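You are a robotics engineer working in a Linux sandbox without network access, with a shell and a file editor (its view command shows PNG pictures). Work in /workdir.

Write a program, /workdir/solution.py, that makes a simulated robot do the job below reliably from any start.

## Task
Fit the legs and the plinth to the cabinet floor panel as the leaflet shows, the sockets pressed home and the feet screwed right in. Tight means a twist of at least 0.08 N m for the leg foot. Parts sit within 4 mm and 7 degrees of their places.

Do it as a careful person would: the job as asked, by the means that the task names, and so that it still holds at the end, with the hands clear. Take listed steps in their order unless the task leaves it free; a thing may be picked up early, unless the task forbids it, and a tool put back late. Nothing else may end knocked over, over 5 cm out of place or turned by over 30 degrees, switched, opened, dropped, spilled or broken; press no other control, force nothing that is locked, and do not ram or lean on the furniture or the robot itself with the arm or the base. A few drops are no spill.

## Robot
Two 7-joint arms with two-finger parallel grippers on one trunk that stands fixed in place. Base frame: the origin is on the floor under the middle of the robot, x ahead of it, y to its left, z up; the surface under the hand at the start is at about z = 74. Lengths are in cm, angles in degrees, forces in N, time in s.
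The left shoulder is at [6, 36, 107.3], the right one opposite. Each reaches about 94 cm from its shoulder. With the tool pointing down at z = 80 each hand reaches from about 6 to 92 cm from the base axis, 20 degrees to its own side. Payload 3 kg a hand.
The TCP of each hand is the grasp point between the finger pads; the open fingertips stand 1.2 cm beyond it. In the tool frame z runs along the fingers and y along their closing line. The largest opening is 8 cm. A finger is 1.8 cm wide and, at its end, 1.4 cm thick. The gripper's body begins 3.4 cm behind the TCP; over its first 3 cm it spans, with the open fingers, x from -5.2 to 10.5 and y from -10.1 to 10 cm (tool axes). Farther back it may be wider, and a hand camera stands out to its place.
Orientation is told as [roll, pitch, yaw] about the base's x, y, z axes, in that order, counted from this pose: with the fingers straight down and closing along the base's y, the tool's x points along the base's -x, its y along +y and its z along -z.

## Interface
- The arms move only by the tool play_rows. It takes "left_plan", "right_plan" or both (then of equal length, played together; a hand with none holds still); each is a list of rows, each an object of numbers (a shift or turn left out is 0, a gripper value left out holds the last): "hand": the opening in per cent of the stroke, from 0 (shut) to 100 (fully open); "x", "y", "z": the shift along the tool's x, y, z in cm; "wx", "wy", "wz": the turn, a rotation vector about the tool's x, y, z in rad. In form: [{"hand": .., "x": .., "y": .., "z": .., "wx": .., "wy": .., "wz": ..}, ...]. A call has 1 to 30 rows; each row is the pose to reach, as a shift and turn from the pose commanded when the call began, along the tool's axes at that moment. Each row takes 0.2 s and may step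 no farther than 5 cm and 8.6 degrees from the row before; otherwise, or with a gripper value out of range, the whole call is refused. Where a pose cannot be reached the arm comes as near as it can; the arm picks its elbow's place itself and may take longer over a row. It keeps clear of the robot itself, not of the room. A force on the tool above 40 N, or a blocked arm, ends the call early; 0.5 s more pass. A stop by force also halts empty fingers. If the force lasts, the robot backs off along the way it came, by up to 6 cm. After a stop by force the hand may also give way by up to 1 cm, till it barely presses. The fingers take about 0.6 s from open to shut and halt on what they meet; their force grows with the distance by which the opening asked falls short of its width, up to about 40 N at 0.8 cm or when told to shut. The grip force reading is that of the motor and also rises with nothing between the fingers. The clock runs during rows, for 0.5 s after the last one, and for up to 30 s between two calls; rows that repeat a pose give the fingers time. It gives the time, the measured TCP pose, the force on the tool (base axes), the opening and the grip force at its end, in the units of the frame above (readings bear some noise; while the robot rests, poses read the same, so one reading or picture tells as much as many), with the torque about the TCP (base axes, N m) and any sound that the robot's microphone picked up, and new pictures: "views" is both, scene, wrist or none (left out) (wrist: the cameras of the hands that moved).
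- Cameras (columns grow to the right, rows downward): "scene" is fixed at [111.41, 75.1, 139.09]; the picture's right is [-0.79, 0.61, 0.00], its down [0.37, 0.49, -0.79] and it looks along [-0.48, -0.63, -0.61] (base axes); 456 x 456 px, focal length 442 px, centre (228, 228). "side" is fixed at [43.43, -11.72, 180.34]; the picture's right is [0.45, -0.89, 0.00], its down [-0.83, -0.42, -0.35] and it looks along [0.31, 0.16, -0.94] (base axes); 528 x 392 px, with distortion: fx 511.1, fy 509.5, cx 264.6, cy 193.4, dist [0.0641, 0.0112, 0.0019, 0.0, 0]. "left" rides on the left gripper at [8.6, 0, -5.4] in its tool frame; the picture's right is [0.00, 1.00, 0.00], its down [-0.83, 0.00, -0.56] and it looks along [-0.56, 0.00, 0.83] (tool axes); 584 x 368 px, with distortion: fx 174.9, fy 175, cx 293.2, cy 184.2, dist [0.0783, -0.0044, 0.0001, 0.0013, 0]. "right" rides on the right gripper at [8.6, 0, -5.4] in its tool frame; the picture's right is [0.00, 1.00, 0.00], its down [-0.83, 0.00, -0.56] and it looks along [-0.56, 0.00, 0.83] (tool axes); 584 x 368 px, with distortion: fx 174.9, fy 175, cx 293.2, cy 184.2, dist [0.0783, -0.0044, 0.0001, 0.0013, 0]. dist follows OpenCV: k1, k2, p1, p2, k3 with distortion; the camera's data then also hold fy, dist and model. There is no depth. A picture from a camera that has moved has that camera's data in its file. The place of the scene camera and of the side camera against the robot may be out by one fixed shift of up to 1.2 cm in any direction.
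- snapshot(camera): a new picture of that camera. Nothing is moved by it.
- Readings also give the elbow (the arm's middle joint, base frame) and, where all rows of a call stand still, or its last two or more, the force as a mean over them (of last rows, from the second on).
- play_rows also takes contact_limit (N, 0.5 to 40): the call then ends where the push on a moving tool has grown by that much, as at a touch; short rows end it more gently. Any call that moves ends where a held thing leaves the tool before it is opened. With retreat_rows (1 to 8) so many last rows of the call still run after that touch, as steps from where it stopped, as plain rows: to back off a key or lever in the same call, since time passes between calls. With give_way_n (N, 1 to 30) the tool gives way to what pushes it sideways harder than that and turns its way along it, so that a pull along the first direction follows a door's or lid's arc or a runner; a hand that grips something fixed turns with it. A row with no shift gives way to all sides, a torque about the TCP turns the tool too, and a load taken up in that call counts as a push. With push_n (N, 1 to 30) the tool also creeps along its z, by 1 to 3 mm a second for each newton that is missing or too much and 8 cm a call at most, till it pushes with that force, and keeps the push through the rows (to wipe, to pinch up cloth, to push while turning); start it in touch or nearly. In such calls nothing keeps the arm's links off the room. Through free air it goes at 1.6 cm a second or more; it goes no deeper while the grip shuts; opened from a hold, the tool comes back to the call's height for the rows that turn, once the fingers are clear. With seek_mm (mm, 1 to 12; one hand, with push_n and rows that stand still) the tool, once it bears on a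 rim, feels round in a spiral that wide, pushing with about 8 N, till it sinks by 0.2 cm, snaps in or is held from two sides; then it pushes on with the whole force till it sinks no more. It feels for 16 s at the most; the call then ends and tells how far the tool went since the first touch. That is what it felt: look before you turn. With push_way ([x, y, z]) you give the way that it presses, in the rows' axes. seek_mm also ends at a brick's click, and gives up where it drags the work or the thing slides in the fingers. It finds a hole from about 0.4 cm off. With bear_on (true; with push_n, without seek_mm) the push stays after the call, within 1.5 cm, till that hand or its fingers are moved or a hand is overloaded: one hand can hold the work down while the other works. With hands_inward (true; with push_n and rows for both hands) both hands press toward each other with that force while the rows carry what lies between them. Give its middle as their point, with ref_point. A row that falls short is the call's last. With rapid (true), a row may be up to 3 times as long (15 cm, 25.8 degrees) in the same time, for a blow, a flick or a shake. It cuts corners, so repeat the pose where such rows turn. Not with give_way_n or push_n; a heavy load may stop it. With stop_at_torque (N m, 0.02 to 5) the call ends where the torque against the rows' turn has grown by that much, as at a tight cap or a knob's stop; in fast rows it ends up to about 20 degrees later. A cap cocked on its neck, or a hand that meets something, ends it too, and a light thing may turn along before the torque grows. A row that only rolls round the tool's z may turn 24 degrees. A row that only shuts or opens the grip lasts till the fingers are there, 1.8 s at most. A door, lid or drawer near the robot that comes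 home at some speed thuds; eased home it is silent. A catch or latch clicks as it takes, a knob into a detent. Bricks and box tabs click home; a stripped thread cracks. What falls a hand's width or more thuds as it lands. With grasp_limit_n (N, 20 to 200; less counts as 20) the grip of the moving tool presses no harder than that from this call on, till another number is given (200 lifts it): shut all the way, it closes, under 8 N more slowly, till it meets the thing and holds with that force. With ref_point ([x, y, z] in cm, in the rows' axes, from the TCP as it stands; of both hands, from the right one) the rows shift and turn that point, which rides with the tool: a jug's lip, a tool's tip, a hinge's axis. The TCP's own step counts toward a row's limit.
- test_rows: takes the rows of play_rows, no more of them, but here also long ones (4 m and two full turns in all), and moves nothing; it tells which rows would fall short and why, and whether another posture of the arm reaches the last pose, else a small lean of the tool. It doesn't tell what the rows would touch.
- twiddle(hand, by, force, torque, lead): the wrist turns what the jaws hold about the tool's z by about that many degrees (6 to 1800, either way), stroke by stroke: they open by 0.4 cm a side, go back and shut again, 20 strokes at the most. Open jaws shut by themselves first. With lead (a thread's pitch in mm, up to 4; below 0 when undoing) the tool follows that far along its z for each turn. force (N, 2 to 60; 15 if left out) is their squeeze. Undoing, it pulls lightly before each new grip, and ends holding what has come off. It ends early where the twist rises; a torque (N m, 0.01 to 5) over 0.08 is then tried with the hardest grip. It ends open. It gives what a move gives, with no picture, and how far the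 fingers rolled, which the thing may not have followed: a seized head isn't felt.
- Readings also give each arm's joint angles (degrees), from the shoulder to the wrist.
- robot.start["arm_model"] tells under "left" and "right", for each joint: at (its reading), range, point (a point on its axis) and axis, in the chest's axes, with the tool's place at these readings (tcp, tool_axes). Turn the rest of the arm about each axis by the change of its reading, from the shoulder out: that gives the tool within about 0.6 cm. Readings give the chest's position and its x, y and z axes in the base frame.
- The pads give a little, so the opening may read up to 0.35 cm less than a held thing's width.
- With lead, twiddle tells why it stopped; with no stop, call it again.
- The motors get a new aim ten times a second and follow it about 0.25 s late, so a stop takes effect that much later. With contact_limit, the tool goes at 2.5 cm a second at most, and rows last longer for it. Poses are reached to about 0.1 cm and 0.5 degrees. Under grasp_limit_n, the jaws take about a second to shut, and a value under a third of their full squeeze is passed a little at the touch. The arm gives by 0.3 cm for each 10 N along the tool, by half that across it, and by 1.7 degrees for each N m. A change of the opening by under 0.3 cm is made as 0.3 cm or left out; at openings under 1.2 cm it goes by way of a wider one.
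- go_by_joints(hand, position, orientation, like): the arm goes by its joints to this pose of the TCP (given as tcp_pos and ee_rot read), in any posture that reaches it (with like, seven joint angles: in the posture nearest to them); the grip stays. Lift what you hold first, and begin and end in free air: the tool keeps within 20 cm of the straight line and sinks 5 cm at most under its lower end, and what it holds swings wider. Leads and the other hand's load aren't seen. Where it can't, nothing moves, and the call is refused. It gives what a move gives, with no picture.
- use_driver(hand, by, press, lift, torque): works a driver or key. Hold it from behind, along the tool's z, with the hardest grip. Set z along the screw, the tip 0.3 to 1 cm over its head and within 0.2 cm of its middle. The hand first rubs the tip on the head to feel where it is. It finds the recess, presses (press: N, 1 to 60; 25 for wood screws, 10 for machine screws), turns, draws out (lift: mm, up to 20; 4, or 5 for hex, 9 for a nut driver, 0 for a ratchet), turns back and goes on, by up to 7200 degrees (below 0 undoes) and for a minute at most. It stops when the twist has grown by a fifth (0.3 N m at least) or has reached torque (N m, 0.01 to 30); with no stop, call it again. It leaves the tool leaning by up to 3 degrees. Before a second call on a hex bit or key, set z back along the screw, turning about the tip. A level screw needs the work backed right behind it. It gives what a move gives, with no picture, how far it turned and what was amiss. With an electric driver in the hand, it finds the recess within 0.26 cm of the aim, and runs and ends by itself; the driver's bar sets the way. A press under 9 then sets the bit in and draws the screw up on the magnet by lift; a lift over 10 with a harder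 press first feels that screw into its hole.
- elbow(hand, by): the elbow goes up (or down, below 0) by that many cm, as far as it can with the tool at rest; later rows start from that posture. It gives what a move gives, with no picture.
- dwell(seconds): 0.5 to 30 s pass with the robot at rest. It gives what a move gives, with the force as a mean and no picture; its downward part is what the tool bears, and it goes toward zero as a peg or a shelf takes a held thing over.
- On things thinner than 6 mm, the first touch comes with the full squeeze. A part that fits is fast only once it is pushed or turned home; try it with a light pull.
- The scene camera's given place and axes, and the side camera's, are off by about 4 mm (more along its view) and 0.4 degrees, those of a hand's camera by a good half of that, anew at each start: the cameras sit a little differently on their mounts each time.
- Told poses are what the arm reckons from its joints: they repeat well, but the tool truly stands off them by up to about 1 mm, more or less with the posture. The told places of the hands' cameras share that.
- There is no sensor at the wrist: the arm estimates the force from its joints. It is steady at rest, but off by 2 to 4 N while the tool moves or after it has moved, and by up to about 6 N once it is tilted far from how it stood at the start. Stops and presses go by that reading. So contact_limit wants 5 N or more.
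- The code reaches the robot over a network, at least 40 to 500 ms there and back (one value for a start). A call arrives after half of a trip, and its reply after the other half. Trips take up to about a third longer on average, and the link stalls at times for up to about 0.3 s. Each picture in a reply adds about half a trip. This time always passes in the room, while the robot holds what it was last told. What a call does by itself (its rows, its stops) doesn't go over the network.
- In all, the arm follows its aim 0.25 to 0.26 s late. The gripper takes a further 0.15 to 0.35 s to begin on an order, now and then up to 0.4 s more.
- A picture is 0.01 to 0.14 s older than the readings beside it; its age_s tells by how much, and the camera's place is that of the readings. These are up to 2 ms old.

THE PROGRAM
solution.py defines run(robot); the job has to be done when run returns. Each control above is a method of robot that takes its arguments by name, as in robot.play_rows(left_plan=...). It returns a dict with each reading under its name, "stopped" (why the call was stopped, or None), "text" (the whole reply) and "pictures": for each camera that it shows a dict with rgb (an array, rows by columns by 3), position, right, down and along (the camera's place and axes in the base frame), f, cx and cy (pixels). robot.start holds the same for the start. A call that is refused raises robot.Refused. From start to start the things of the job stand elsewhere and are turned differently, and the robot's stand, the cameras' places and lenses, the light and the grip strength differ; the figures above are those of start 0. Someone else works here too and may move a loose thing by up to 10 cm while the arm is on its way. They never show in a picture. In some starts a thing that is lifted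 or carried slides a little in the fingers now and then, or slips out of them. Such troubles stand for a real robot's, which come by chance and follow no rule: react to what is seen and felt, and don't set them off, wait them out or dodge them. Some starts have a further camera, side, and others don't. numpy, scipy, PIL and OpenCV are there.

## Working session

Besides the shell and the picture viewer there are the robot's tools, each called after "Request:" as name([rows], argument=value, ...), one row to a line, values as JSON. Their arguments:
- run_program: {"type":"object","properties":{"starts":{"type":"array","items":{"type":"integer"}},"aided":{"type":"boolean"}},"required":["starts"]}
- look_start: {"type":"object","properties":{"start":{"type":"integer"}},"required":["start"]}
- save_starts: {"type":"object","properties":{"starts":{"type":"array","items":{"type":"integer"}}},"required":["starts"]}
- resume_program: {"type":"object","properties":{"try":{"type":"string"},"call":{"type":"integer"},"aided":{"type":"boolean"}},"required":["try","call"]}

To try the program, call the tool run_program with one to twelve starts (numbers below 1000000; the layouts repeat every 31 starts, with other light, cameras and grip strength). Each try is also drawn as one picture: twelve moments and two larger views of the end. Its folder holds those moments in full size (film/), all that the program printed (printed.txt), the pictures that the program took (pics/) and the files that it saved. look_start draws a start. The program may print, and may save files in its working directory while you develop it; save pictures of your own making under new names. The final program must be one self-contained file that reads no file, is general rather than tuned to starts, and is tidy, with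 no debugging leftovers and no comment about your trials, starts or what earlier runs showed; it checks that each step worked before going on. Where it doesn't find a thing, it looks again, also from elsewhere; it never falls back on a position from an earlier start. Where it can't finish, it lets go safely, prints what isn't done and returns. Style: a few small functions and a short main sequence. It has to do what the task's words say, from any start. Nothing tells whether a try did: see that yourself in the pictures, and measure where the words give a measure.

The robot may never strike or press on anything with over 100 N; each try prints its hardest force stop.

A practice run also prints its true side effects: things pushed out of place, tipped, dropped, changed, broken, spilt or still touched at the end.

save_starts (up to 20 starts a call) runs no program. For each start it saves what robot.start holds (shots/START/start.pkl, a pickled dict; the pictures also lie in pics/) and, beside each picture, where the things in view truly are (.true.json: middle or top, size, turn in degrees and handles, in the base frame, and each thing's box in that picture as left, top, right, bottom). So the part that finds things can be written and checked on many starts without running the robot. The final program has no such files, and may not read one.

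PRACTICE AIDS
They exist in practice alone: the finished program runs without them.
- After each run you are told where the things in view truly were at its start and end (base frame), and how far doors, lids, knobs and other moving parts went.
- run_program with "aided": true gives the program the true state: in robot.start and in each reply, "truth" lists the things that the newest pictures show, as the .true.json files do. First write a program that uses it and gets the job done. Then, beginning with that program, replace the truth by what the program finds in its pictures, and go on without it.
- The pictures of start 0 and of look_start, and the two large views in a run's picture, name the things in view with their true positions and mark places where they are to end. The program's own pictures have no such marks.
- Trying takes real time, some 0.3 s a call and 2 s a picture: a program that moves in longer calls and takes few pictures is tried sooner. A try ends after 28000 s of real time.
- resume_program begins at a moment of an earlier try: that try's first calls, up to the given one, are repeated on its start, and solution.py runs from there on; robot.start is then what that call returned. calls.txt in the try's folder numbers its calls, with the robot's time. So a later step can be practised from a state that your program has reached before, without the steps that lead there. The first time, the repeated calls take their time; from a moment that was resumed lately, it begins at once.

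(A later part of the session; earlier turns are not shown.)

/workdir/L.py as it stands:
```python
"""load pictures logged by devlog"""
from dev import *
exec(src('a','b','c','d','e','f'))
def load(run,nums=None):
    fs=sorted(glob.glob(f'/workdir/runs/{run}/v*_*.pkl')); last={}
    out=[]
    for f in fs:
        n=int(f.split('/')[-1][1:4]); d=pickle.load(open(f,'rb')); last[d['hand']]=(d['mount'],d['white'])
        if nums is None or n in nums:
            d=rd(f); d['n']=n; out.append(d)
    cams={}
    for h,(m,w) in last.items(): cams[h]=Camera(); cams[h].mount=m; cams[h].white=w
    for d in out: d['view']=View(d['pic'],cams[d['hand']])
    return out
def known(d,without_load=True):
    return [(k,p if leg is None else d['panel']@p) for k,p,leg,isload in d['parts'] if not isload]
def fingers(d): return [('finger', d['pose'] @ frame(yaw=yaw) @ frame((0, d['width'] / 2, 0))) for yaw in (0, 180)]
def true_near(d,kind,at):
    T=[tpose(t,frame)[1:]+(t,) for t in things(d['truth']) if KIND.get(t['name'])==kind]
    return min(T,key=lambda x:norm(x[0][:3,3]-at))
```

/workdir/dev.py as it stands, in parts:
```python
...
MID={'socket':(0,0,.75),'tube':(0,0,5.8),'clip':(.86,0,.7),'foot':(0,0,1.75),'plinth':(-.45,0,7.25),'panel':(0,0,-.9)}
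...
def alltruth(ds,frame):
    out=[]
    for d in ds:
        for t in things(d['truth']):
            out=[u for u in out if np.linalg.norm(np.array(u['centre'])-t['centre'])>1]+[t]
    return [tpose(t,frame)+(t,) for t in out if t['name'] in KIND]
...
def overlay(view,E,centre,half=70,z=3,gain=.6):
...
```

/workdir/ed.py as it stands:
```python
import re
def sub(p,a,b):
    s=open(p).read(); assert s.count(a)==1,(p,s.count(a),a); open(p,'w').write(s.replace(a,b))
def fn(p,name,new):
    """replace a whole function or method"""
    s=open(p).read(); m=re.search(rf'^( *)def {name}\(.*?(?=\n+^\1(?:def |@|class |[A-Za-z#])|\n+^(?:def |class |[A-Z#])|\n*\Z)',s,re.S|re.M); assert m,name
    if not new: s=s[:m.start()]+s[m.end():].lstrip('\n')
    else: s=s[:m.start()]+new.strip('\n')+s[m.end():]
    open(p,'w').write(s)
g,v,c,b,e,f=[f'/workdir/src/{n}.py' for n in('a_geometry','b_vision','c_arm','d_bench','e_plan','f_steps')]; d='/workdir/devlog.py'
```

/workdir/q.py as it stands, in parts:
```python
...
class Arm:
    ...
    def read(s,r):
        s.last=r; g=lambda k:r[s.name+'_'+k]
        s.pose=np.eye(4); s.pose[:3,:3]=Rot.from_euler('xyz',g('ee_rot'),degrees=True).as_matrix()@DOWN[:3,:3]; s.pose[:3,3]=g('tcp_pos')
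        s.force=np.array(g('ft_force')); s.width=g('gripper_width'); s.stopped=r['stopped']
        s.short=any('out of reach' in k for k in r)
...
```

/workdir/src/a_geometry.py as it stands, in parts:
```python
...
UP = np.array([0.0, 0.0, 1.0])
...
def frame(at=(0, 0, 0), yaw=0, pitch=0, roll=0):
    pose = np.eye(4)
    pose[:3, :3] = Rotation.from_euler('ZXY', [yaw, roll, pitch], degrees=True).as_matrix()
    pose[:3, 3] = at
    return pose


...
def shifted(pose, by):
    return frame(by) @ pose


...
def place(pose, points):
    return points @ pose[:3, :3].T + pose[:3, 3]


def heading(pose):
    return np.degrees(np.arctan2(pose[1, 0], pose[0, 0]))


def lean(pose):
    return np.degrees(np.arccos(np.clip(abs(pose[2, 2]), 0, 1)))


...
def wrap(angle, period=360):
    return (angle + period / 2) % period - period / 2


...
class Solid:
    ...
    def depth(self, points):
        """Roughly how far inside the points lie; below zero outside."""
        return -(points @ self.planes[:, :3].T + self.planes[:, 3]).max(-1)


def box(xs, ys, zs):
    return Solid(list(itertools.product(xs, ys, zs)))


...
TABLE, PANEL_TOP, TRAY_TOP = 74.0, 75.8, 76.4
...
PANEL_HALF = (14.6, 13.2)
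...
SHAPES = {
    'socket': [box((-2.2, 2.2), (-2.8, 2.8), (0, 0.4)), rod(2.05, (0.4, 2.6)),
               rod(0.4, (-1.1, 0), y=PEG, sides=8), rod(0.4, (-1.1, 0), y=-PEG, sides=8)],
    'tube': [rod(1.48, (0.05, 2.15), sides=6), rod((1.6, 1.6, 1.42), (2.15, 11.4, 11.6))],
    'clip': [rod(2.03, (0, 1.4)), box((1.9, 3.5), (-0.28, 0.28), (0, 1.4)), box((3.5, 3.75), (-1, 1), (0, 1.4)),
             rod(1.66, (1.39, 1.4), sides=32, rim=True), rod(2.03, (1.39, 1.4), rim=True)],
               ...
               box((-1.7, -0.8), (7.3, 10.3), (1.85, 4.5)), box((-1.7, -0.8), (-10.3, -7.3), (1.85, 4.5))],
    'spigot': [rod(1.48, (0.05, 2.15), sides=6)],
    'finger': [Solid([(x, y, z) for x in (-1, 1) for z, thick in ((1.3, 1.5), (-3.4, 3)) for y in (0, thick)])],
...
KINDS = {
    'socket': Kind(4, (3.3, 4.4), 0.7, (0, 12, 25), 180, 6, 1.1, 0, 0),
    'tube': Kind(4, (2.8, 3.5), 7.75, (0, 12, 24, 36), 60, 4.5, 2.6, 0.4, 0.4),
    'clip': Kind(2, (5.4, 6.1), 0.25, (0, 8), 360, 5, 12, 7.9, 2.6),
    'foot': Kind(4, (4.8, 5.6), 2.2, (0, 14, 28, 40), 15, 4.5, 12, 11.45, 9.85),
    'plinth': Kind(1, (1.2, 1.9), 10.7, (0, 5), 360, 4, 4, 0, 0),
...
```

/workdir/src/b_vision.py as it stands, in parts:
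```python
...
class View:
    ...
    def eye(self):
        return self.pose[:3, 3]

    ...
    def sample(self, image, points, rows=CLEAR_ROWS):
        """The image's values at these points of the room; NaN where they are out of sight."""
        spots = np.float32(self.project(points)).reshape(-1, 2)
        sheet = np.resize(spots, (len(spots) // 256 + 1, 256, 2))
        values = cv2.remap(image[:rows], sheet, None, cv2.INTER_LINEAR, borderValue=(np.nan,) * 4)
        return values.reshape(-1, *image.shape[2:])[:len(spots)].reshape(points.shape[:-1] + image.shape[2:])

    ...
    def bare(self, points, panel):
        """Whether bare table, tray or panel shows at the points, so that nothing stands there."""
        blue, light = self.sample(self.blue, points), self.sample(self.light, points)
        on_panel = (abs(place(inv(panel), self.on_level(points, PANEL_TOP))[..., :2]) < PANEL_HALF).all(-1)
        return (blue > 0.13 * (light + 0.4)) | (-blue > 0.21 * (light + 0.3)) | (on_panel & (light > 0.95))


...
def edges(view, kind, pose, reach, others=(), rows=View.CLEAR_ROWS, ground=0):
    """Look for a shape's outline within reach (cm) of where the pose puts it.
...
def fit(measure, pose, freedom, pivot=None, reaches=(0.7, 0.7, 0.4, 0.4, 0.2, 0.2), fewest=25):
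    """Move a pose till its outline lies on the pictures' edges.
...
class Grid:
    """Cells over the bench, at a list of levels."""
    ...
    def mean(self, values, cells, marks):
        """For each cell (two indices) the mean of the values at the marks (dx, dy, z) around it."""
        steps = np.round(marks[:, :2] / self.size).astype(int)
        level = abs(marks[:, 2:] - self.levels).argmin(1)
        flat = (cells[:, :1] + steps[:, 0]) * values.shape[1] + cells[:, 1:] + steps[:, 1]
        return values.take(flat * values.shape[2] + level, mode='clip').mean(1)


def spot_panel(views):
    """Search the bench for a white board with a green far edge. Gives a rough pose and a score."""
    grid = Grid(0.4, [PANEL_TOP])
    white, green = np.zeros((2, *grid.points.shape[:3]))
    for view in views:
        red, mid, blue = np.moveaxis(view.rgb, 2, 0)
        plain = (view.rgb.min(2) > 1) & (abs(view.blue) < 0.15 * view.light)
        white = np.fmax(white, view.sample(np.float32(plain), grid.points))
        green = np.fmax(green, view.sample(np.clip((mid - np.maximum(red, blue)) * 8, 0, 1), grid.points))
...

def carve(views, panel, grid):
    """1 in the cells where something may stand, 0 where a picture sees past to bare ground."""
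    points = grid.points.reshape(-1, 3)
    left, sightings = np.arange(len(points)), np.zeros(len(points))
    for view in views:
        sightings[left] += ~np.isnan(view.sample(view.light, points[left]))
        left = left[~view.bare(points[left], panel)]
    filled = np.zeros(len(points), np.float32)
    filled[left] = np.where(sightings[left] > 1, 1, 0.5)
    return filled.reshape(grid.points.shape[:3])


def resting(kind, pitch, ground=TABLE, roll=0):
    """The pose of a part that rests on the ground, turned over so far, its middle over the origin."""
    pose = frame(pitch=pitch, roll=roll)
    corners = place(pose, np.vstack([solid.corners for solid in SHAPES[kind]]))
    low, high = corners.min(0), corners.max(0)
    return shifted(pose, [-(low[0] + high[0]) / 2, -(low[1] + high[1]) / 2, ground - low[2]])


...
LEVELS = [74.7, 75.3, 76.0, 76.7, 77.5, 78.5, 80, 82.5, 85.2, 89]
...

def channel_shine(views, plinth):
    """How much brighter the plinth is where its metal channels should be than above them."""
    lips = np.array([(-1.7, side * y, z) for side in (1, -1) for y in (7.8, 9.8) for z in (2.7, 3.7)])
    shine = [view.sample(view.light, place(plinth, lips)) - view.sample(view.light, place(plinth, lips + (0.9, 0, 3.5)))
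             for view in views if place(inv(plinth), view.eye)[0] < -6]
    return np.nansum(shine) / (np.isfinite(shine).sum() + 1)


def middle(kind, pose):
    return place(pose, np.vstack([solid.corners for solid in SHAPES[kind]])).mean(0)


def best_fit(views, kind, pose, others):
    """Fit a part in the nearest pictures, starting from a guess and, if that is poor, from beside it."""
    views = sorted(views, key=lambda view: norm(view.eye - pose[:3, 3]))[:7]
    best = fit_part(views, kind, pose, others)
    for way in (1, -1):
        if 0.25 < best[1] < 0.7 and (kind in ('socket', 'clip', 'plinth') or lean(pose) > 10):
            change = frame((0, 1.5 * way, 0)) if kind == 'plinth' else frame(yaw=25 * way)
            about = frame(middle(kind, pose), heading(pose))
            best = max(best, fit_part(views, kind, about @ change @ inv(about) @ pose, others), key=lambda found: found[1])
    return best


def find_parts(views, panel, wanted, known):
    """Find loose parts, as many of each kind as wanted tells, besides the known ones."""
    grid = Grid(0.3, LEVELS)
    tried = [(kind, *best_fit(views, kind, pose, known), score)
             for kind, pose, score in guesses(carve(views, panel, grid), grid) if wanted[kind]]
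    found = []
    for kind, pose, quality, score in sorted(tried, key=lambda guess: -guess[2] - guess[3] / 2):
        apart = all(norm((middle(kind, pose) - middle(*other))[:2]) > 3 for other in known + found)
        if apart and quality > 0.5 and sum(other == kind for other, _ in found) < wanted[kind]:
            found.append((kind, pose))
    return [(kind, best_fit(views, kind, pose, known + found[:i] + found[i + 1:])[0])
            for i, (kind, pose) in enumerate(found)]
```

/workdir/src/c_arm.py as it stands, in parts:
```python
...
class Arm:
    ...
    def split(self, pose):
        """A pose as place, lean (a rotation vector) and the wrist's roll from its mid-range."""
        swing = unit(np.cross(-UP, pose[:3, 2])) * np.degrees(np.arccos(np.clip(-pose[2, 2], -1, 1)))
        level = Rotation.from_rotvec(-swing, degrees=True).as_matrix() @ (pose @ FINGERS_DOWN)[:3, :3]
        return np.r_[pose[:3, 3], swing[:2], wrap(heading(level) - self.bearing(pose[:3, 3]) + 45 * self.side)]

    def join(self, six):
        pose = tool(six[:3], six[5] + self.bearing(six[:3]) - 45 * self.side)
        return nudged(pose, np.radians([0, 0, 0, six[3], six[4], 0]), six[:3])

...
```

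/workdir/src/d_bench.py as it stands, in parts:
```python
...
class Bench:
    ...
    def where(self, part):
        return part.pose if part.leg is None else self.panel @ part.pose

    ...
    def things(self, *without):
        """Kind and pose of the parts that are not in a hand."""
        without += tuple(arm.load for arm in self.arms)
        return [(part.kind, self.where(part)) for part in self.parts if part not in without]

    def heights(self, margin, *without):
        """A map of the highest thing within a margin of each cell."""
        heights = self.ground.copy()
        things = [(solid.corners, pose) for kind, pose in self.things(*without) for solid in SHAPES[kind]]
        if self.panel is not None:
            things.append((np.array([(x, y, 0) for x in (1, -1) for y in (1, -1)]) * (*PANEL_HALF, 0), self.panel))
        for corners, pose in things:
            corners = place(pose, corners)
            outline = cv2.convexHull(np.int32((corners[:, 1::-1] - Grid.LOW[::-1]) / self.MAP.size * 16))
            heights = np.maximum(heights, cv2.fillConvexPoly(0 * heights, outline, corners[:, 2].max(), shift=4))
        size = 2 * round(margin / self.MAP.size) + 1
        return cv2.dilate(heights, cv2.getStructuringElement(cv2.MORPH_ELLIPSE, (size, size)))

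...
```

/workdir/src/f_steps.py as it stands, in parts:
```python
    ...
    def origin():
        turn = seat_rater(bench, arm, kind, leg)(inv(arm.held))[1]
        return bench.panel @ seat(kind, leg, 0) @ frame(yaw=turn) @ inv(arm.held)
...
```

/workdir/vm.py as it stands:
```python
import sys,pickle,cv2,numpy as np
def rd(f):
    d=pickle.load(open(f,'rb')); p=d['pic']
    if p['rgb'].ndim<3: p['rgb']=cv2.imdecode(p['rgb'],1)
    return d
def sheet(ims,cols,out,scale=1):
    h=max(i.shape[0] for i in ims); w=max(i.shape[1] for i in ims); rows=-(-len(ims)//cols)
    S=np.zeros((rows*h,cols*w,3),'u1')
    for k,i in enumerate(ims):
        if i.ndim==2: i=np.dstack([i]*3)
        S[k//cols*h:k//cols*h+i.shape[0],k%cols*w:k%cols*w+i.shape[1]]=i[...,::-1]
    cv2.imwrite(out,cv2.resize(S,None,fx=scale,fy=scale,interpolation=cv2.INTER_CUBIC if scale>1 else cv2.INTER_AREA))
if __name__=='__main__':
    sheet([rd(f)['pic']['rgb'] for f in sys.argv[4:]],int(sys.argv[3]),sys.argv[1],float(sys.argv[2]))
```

```bash
cd /workdir && cp -r src src_v2
cat > e1.py <<'E'
from ed import *
sub(g,"""    'spigot':""","""    'panel': [box((-PANEL_HALF[0], PANEL_HALF[0]), (-PANEL_HALF[1], PANEL_HALF[1]), (TABLE - PANEL_TOP, 0))],
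    'spigot':""")
sub(v,'''        return values.take(flat * values.shape[2] + level, mode='clip').mean(1)
''','''        return values.take(flat * values.shape[2] + level, mode='clip').mean(1)

    def heights(self, things, margin, ground=0):
        """A map of the highest of the things (kind and pose) within a margin of each cell."""
        heights = np.zeros(self.points.shape[:2], np.float32) + np.float32(ground)
        for corners in (place(pose, solid.corners) for kind, pose in things for solid in SHAPES[kind]):
            outline = cv2.convexHull(np.int32((corners[:, 1::-1] - self.LOW[::-1]) / self.size * 16))
            heights = np.maximum(heights, cv2.fillConvexPoly(0 * heights, outline, corners[:, 2].max(), shift=4))
        size = 2 * round(margin / self.size) + 1
        return cv2.dilate(heights, cv2.getStructuringElement(cv2.MORPH_ELLIPSE, (size, size)))
''')
fn(b,'heights','''
    def heights(self, margin, *without):
        """A map of the highest thing within a margin of each cell."""
        panel = [] if self.panel is None else [('panel', self.panel)]
        return self.MAP.heights(self.things(*without) + panel, margin, self.ground)
''')
fn(v,'carve','''
def carve(views, panel, grid):
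    """1 in the cells where something may stand, 0 where a picture sees past to bare ground."""
    filled = np.zeros(grid.points.shape[:3], np.float32)
    for row, points in zip(np.array_split(filled, 8), np.array_split(grid.points, 8)):
        points = points.reshape(-1, 3)
        left, sightings = np.arange(len(points)), np.zeros(len(points))
        for view in views:
            sightings[left] += ~np.isnan(view.sample(view.light, points[left]))
            left = left[~view.bare(points[left], panel)]
        row.flat[left] = np.where(sightings[left] > 1, 1, 0.5)
    return filled
''')
E
python3 e1.py && cat > h1.py <<'E'
"""show carved volume of a drop run with truth"""
from L import *
ims=[]
for run in sys.argv[1:]:
    ds=load(run); ds=ds[-12:]; views=[d['view'] for d in ds]; panel=ds[-1]['panel']
    grid=Grid(.3,LEVELS); f=carve(views,panel,grid)
    im=np.dstack([f[...,0:2].mean(2),f[...,2:4].mean(2),f[...,4:7].mean(2)])
    im=cv2.resize((im*255).astype('u1'),None,fx=2,fy=2,interpolation=0)
    for k,T,t in alltruth(ds,frame):
        u=(np.array(t['centre'][:2])-Grid.LOW)/.3*2
        if k!='panel' and t['tilt']>3 or (k=='clip'): cv2.putText(im,k[0]+str(int(t['tilt'])),(int(u[1])-10,int(u[0])-16),0,.45,(255,255,0),1)
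    ims.append(im)
sheet(ims,2,'o.png',1)
E
python3 h1.py 023_start1023 023_start1024 023_start1025 023_start1026 023_start1028 023_start1030
```

```text
(no output)
```

View /workdir/o.png

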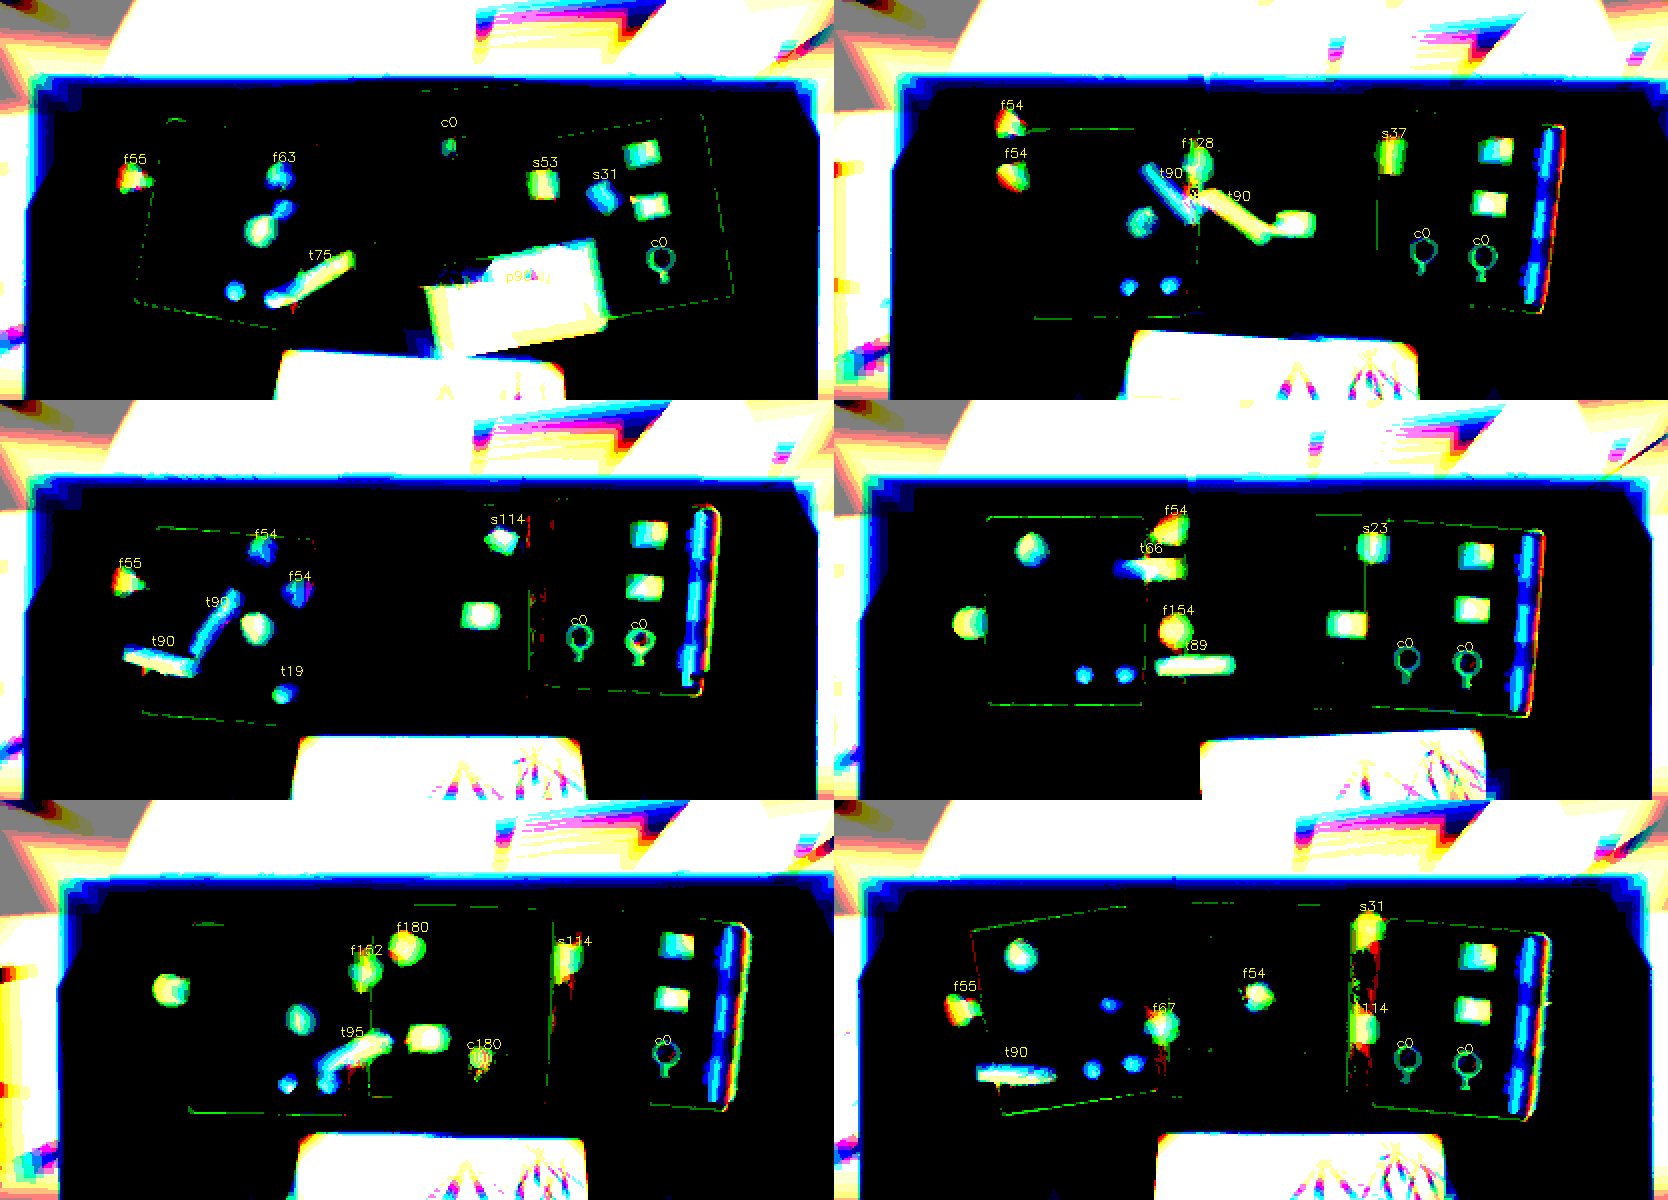

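```bash
cd /workdir && python3 - <<'E'
s=open('src/b_vision.py').read()
i=s.index('def resting(')
s=s[:i]+'''def corners_of(kind, pose):
    return place(pose, np.vstack([solid.corners for solid in SHAPES[kind]]))


def middle(kind, pose):
    corners = corners_of(kind, np.eye(4))
    return place(pose, (corners.min(0) + corners.max(0)) / 2)


def resting(kind, ground, pitch=0, spin=0):
    """The pose of a part that rests on the ground, turned over so far, its middle over the origin."""
    pose = frame(pitch=pitch) @ frame(yaw=spin)
    return shifted(pose, [*-middle(kind, pose)[:2], ground - corners_of(kind, pose)[:, 2].min()])


def ground_under(kind, pose):
    """The level that hides what is below it of a part: pegs, spigots and studs stand in holes."""
    return min(pose[2, 3] + 2.1 * (kind in ('tube', 'foot')), TRAY_TOP) if pose[2, 2] > 0.99 else TABLE


# The ways a loose part can lie: its kind, its pose at heading 0, the headings that look different.
LAID_OUT = [
    ('socket', frame(TRAY_TOP * UP), range(0, 180, 15)),
    ('tube', frame((TRAY_TOP - 2.1) * UP), [0]),
    ('foot', frame((TRAY_TOP - 2.1) * UP), [0]),
    ('foot', resting('foot', TABLE, 55), range(0, 360, 20)),
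    ('clip', resting('clip', TRAY_TOP), range(0, 360, 15)),
    ('plinth', frame(TRAY_TOP * UP), range(0, 180, 3)),
]
FALLEN = [(kind, resting(kind, ground, pitch, spin), range(0, 360, step))
          for kind, pitches, spins, step in (('socket', (5, 30, 55, 85, 115, 150, 175), (0, 45, 90, 135), 30),
                                             ('tube', (0, 20, 70, 90, 110), [0], 10),
                                             ('foot', (0, 30, 55, 90, 125, 150, 180), [0], 30),
                                             ('clip', (0, 30), (0, 90, 180, 270), 20))
          for ground, pitch, spin in itertools.product((TABLE, 75.4, TRAY_TOP), pitches, spins)]
LEVELS = [74.7, 75.3, 76.0, 76.7, 77.5, 78.5, 79.3, 80.2, 82.5, 85.2, 89]


def stencil(kind, pose):
    """Points inside a part that lies so, and points of the free space round it."""
    span, gap = (17, 2.2) if kind == 'plinth' else (7.5, 0.5)
    flat = np.arange(-span, span, 0.3)
    points = np.stack(np.meshgrid(flat, flat, LEVELS, indexing='ij'), -1)
    own = place(inv(pose), points)
    inside = np.max([solid.depth(own) for solid in SHAPES[kind]], 0) > 0.05
    inside &= points[..., 2] > (78 if kind == 'plinth' else ground_under(kind, pose))  # a plinth mirrors the tray
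    shaded = np.maximum.accumulate(inside[..., ::-1], 2)[..., ::-1]
    away = ndimage.distance_transform_edt(~shaded, (0.3, 0.3, 9))
    if kind == 'clip':
        inside &= norm(own[..., :2], axis=-1) > 1.6
    round_it = (away > gap) & (away < gap + 0.6) & inside.any((0, 1))
    return [marks[np.linspace(0, len(marks) - 1, 101).astype(int)] for marks in (points[inside], points[round_it])]


def guesses(filled, grid, stances, known, count):
    """Poses at which the filled cells look like a part, the best few of each stance."""
    low = filled[..., 3:7].mean(2)
    unseen = ndimage.maximum_filter(ndimage.uniform_filter(low, 25) > 0.85, 17)
    lumps = ndimage.uniform_filter(np.max([low, filled[..., 7], filled[..., :2].mean(2) / 2], 0), 11) > 0.1
    cells = np.argwhere(lumps & ~unseen & (grid.heights(known, 0.9) == 0))
    for kind, stance, yaws in stances if len(cells) else ():
        inner, outer = stencil(kind, stance)
        scores = np.array([2 * grid.mean(filled, cells, place(frame(yaw=yaw), inner)) - 1
                           - grid.mean(filled, cells, place(frame(yaw=yaw), outer)) for yaw in yaws])
        for _ in range(count):
            turn, cell = np.unravel_index(scores.argmax(), scores.shape)
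            if scores[turn, cell] < 0.2:
                break
            yield kind, frame([*grid.points[(*cells[cell], 0)][:2], 0], yaws[turn]) @ stance, scores[turn, cell]
            scores[:, norm(cells - cells[cell], axis=1) * grid.size < 3] = 0


def fit_part(views, kind, pose, others=(), freedom=(1, 1, 0.2, 0.3, 0.3, 15)):
    """Refine a loose part's pose."""
    def measure(at, reach):
        return [edges(view, kind, at, reach, others, ground=ground_under(kind, at)) for view in views]
    if kind == 'plinth':
        pose = fit(measure, pose, freedom, reaches=(1.5, 1.5, 1, 1))[0]
        pose = max((pose, pose @ frame(yaw=180)), key=lambda at: channel_shine(views, at))
    return fit(measure, pose, freedom, frame(middle(kind, pose)))


'''+s[s.index('def channel_shine('):s.index('def middle(')]+s[s.index('def best_fit('):]
open('src/b_vision.py','w').write(s)
from ed import *
sub(v,"guesses(carve(views, panel, grid), grid)","guesses(carve(views, panel, grid), grid, LAID_OUT, known, 7)")
E
cat > h2.py <<'E'
"""standard detection harness"""
from L import *
import multiprocessing as mp
def job(run):
    ds=load(run,range(1,40)); 
    n=int([l for l in open(f'runs/{run}/log.txt') if ' survey v' in l][0].split(' survey v')[1].split()[0]) if not run.startswith('022') else len(ds)
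    ds=ds[:min(n,17+(n-17)%8)]; views=[d['view'] for d in ds]; panel=ds[-1]['panel']
    t0=time.time(); F=find_parts(views,panel,{k:KINDS[k].count for k in KINDS},[]); dt=time.time()-t0
    out=[];T=[x for x in alltruth(ds,frame) if x[0]!='panel']; worst=0;wy=0
    for k,P,t in T:
        c=[(norm(place(p,np.array(MID[k],float))-t['centre']),p) for kk,p in F if kk==k]
        e,p=min(c,key=lambda x:x[0]) if c else (99,None)
        if e>.45: out.append(f"{k}{np.array(t['centre'])}t{t['tilt']} e{e:.1f}")
        else:
            worst=max(worst,e)
            if k in('socket','clip','plinth'): wy=max(wy,abs(wrap(heading(p)-heading(P),180 if k=='socket' else 360)))
            if abs(lean(p)-t['tilt'])>4: out.append(f"{k} lean {lean(p):.0f}/{t['tilt']}")
    return f'{run} v{len(ds)} {len(F)}/{len(T)} worst {worst:.2f} yaw {wy:.1f} {dt:.0f}s '+' '.join(out)
if __name__=='__main__':
    runs=sys.argv[1:] or sorted(r[5:] for r in glob.glob('runs/02[123]_*'))
    with mp.Pool(2) as p:
        for r in p.imap(job,runs): print(r,flush=True)
E
export OMP_NUM_THREADS=1 OPENBLAS_NUM_THREADS=1; time python3 h2.py
```

```text
021_start10 v17 15/15 worst 0.31 yaw 1.8 9s 
021_start12 v17 15/15 worst 0.40 yaw 7.0 9s multiprocessing.pool.RemoteTraceback: 
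"""
Traceback (most recent call last):
  File "/workdir/h2.py", line 6, in job
    n=int([l for l in open(f'runs/{run}/log.txt') if ' survey v' in l][0].split(' survey v')[1].split()[0]) if not run.startswith('022') else len(ds)
          ~~~~~~~~~~~~~~~~~~~~~~~~~~~~~~~~~~~~~~~~~~~~~~~~~~~~~~~~~~~~^^^
IndexError: list index out of range
"""

The above exception was the direct cause of the following exception:

Traceback (most recent call last):
  File "/workdir/h2.py", line 22, in <module>
    for r in p.imap(job,runs): print(r,flush=True)
             ~~~~~~^^^^^^^^^^
IndexError: list index out of range

real	0m10.152s
user	0m18.253s
sys	0m1.398s
```

```bash
cd /workdir && python3 - <<'E'
s=open('h2.py').read()
a=s.index("    n=int("); b=s.index("views=[d['view']")
s=s[:a]+"    ds=ds[:next(i for i,d in enumerate(ds) if d['panel'] is not None and d['mount'][0,3]!=0)+8]; "+s[b:]
open('h2.py','w').write(s)
E
export OMP_NUM_THREADS=1 OPENBLAS_NUM_THREADS=1; time python3 h2.py
```

```text
021_start10 v17 15/15 worst 0.31 yaw 1.8 10s 
021_start12 v17 15/15 worst 0.40 yaw 7.0 10s 
021_start13 v17 15/15 worst 0.28 yaw 28.8 10s 
021_start14 v17 15/15 worst 0.23 yaw 1.8 9s 
021_start16 v17 15/15 worst 0.18 yaw 2.9 7s 
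021_start17 v17 15/15 worst 0.31 yaw 1.2 8s clip[83.  31.4 77.1]t0 e0.6 foot lean 0/5
021_start19 v17 15/15 worst 0.29 yaw 0.8 9s clip[82.2 42.1 77.1]t0 e0.5
021_start2 v17 15/15 worst 0.21 yaw 0.8 10s 
021_start3 v17 15/15 worst 0.20 yaw 1.2 9s 
021_start5 v17 15/15 worst 0.29 yaw 1.3 8s 
021_start7 v17 15/15 worst 0.19 yaw 1.8 10s 
021_start9 v17 15/15 worst 0.26 yaw 0.8 11s 
022_start1012 v17 15/15 worst 0.34 yaw 1.3 10s 
022_start1013 v17 15/15 worst 0.22 yaw 2.4 11s 
022_start1014 v17 15/15 worst 0.30 yaw 2.9 9s 
022_start1015 v17 15/15 worst 0.23 yaw 1.0 10s 
022_start1016 v17 15/15 worst 0.37 yaw 28.4 10s 
022_start1018 v17 15/15 worst 0.36 yaw 3.0 10s 
022_start1019 v17 15/15 worst 0.19 yaw 0.4 9s 
022_start1020 v17 15/15 worst 0.21 yaw 1.3 11s 
022_start1021 v17 13/15 worst 0.31 yaw 1.1 9s clip[84.  47.2 77.1]t0 e8.9 foot[ 66.3 -10.5  76.1]t0 e9.0
022_start1022 v17 13/15 worst 0.40 yaw 25.2 9s tube[ 83.  -29.5  80.2]t0 e6.0 foot[ 64.4 -33.4  75.8]t5 e0.5 socket[68.8 31.2 77.1]t0 e7.7
023_start1023 v17 15/15 worst 0.26 yaw 2.7 9s 
023_start1024 v17 15/15 worst 0.26 yaw 2.5 8s 
023_start1025 v17 15/15 worst 0.37 yaw 1.3 9s 
023_start1026 v17 15/15 worst 0.15 yaw 2.3 10s 
023_start1027 v17 15/15 worst 0.40 yaw 4.0 11s socket[62.9 37.4 77.1]t0 e0.6 foot[ 56.3 -11.8  75.8]t55 e0.5 socket[63.9 28.5 77.1]t0 e0.5
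023_start1028 v17 15/15 worst 0.40 yaw 1.4 9s 
023_start1030 v17 15/15 worst 0.17 yaw 2.0 10s 
real	2m26.723s
user	4m25.807s
sys	0m17.871s
```

```bash
cd /workdir && cat > h3.py <<'E'
from L import *
ims=[]
for run in sys.argv[1:]:
    ds=load(run,range(1,40)); ds=ds[:next(i for i,d in enumerate(ds) if d['panel'] is not None and d['mount'][0,3]!=0)+8]
    views=[d['view'] for d in ds]; panel=ds[-1]['panel']
    grid=Grid(.3,LEVELS); f=carve(views,panel,grid)
    im=np.dstack([f[...,0:2].mean(2),f[...,2:4].mean(2),f[...,4:7].mean(2)])
    ims.append(cv2.resize((im*255).astype('u1'),None,fx=2,fy=2,interpolation=0))
    G=[(k,*best_fit(views,k,p,[]),s) for k,p,s in guesses(f,grid,LAID_OUT,[],7)]
    print(run,[c.white for c in {v.camera for v in views}])
    for k,T,t in alltruth(ds,frame):
        if k=='panel': continue
        c=[(q,s,wrap(heading(p)-heading(T),180 if k=='socket' else 360),norm(middle(k,p)-middle(k,T))) for kk,p,q,s in G if kk==k and norm(middle(k,p)-middle(k,T))<2]
        qt=fit_part(sorted(views,key=lambda v:norm(v.eye-T[:3,3]))[:7],k,T)[1]
        if not c or max(c)[0]<.6 or (k in('socket','clip') and abs(max(c)[2])>5): print('  ',k,t['centre'],np.array(c),'qtrue %.2f'%qt)
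sheet(ims,2,'o.png',1)
E
python3 h3.py 022_start1021 022_start1022 021_start13 022_start1016; python3 vm.py o2.png .7 4 runs/022_start1021/v01[0-7]* runs/022_start1022/v01[0-7]*
```

```text
022_start1021 [array([1.01, 1.02, 0.97], dtype=float32), array([1.04, 1.02, 0.94], dtype=float32)]
   clip [84.0, 47.2, 77.1] [[ 0.47  0.86 -0.77  0.07]] qtrue 0.45
   foot [66.3, -10.5, 76.1] [] qtrue 0.94
022_start1022 [array([1.02, 1.01, 0.97], dtype=float32), array([1.02, 1.01, 0.96], dtype=float32)]
   tube [83.0, -29.5, 80.2] [[0.5  0.84 0.67 0.13]] qtrue 0.59
   clip [76.6, 41.2, 77.1] [[ 0.59  0.85 12.38  0.13]] qtrue 0.57
   socket [68.8, 31.2, 77.1] [] qtrue 0.85
021_start13 [array([1.08, 1.01, 0.9 ], dtype=float32), array([1.05, 1.02, 0.93], dtype=float32)]
   clip [81.2, 46.6, 77.1] [[ 0.58  0.7  15.98  0.05]] qtrue 0.58
022_start1016 [array([1.02, 1.  , 0.98], dtype=float32), array([1.01, 1.01, 0.97], dtype=float32)]
   clip [81.8, 45.3, 77.1] [[ 0.72  0.81 15.93  0.19]] qtrue 0.68
```

View /workdir/o.png

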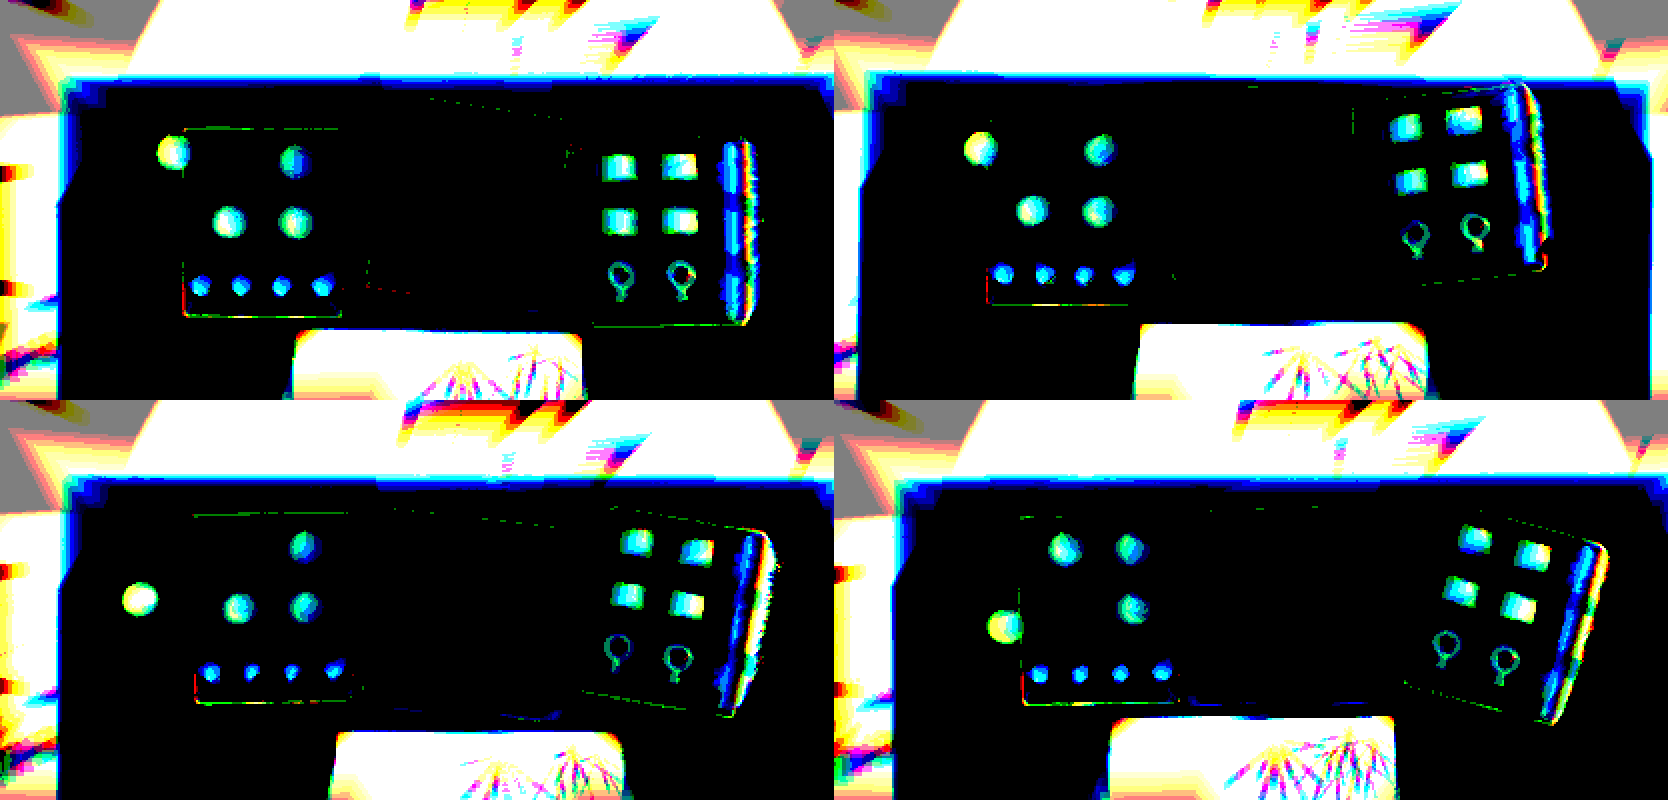

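View /workdir/o2.png

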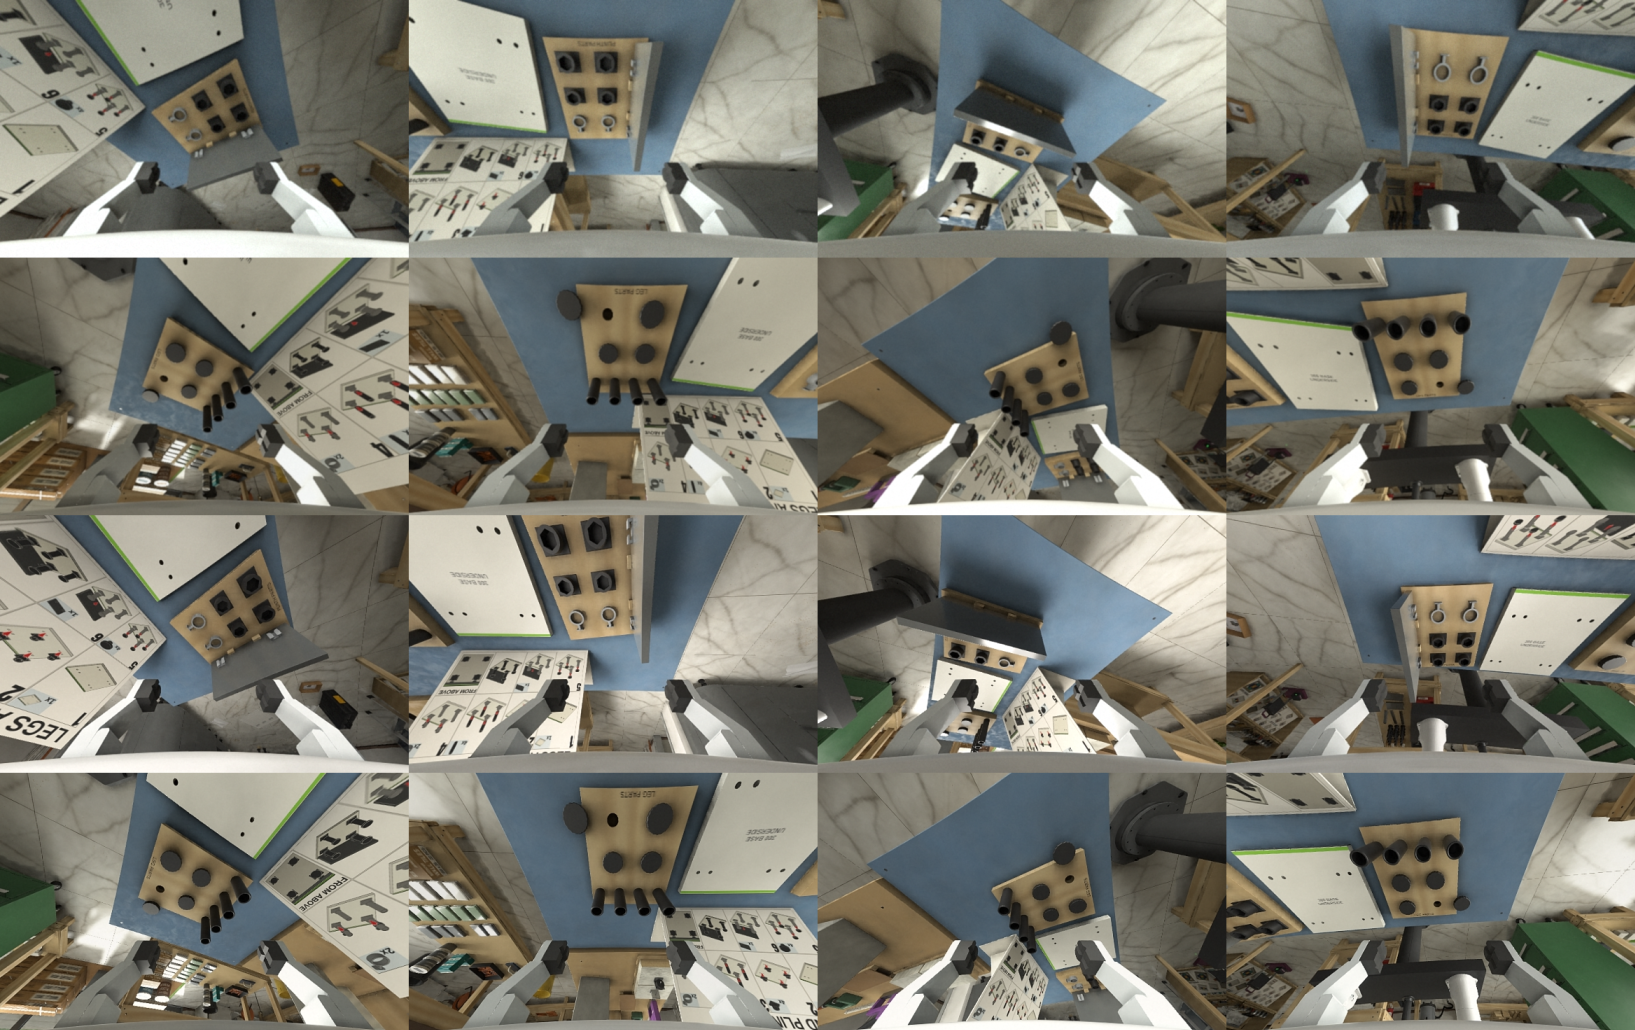

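```bash
cd /workdir && cat > h4.py <<'E'
from L import *
ims=[]
for run,at in (('021_start13',(81.2,46.6,77)),('022_start1016',(81.8,45.3,77))):
    ds=load(run,range(1,18)); views=[d['view'] for d in ds]; A=alltruth(ds,frame)
    T=min([T for k,T,t in A if k=='clip'],key=lambda T:norm(T[:3,3]-at)); O=[(k,P) for k,P,t in A if P is not T and k!='panel']
    vs=sorted(views,key=lambda v:norm(v.eye-T[:3,3]))[:7]
    for y in (-30,-15,0,15,30):
        p,q=fit_part(vs,'clip',T@frame(yaw=y),O); print(y,round(wrap(heading(p)-heading(T)),1),(p-T)[:3,3],round(q,2),end=' | ')
    print()
    for v in vs:
        ims.append(overlay(v,[edges(v,'clip',T,.2,O,ground=76.4)],middle('clip',T),half=28,z=6))
sheet(ims,7,'o.png',.7)
E
python3 h4.py
```

```text
-30 -22.1 [ 0.05 -0.05  0.03] 0.61 | -15 -14.3 [ 0.06 -0.06  0.03] 0.6 | 0 -1.0 [ 0.08 -0.07  0.03] 0.71 | 15 12.0 [ 0.07 -0.06  0.04] 0.61 | 30 25.2 [ 0.08 -0.06  0.04] 0.58 | 
-30 -24.6 [-0.15  0.1  -0.02] 0.59 | -15 -13.0 [-0.16  0.09 -0.02] 0.63 | 0 0.6 [-0.16  0.09 -0.03] 0.68 | 15 9.2 [-0.15  0.1  -0.03] 0.63 | 30 25.1 [-0.16  0.09 -0.03] 0.57 | 
```

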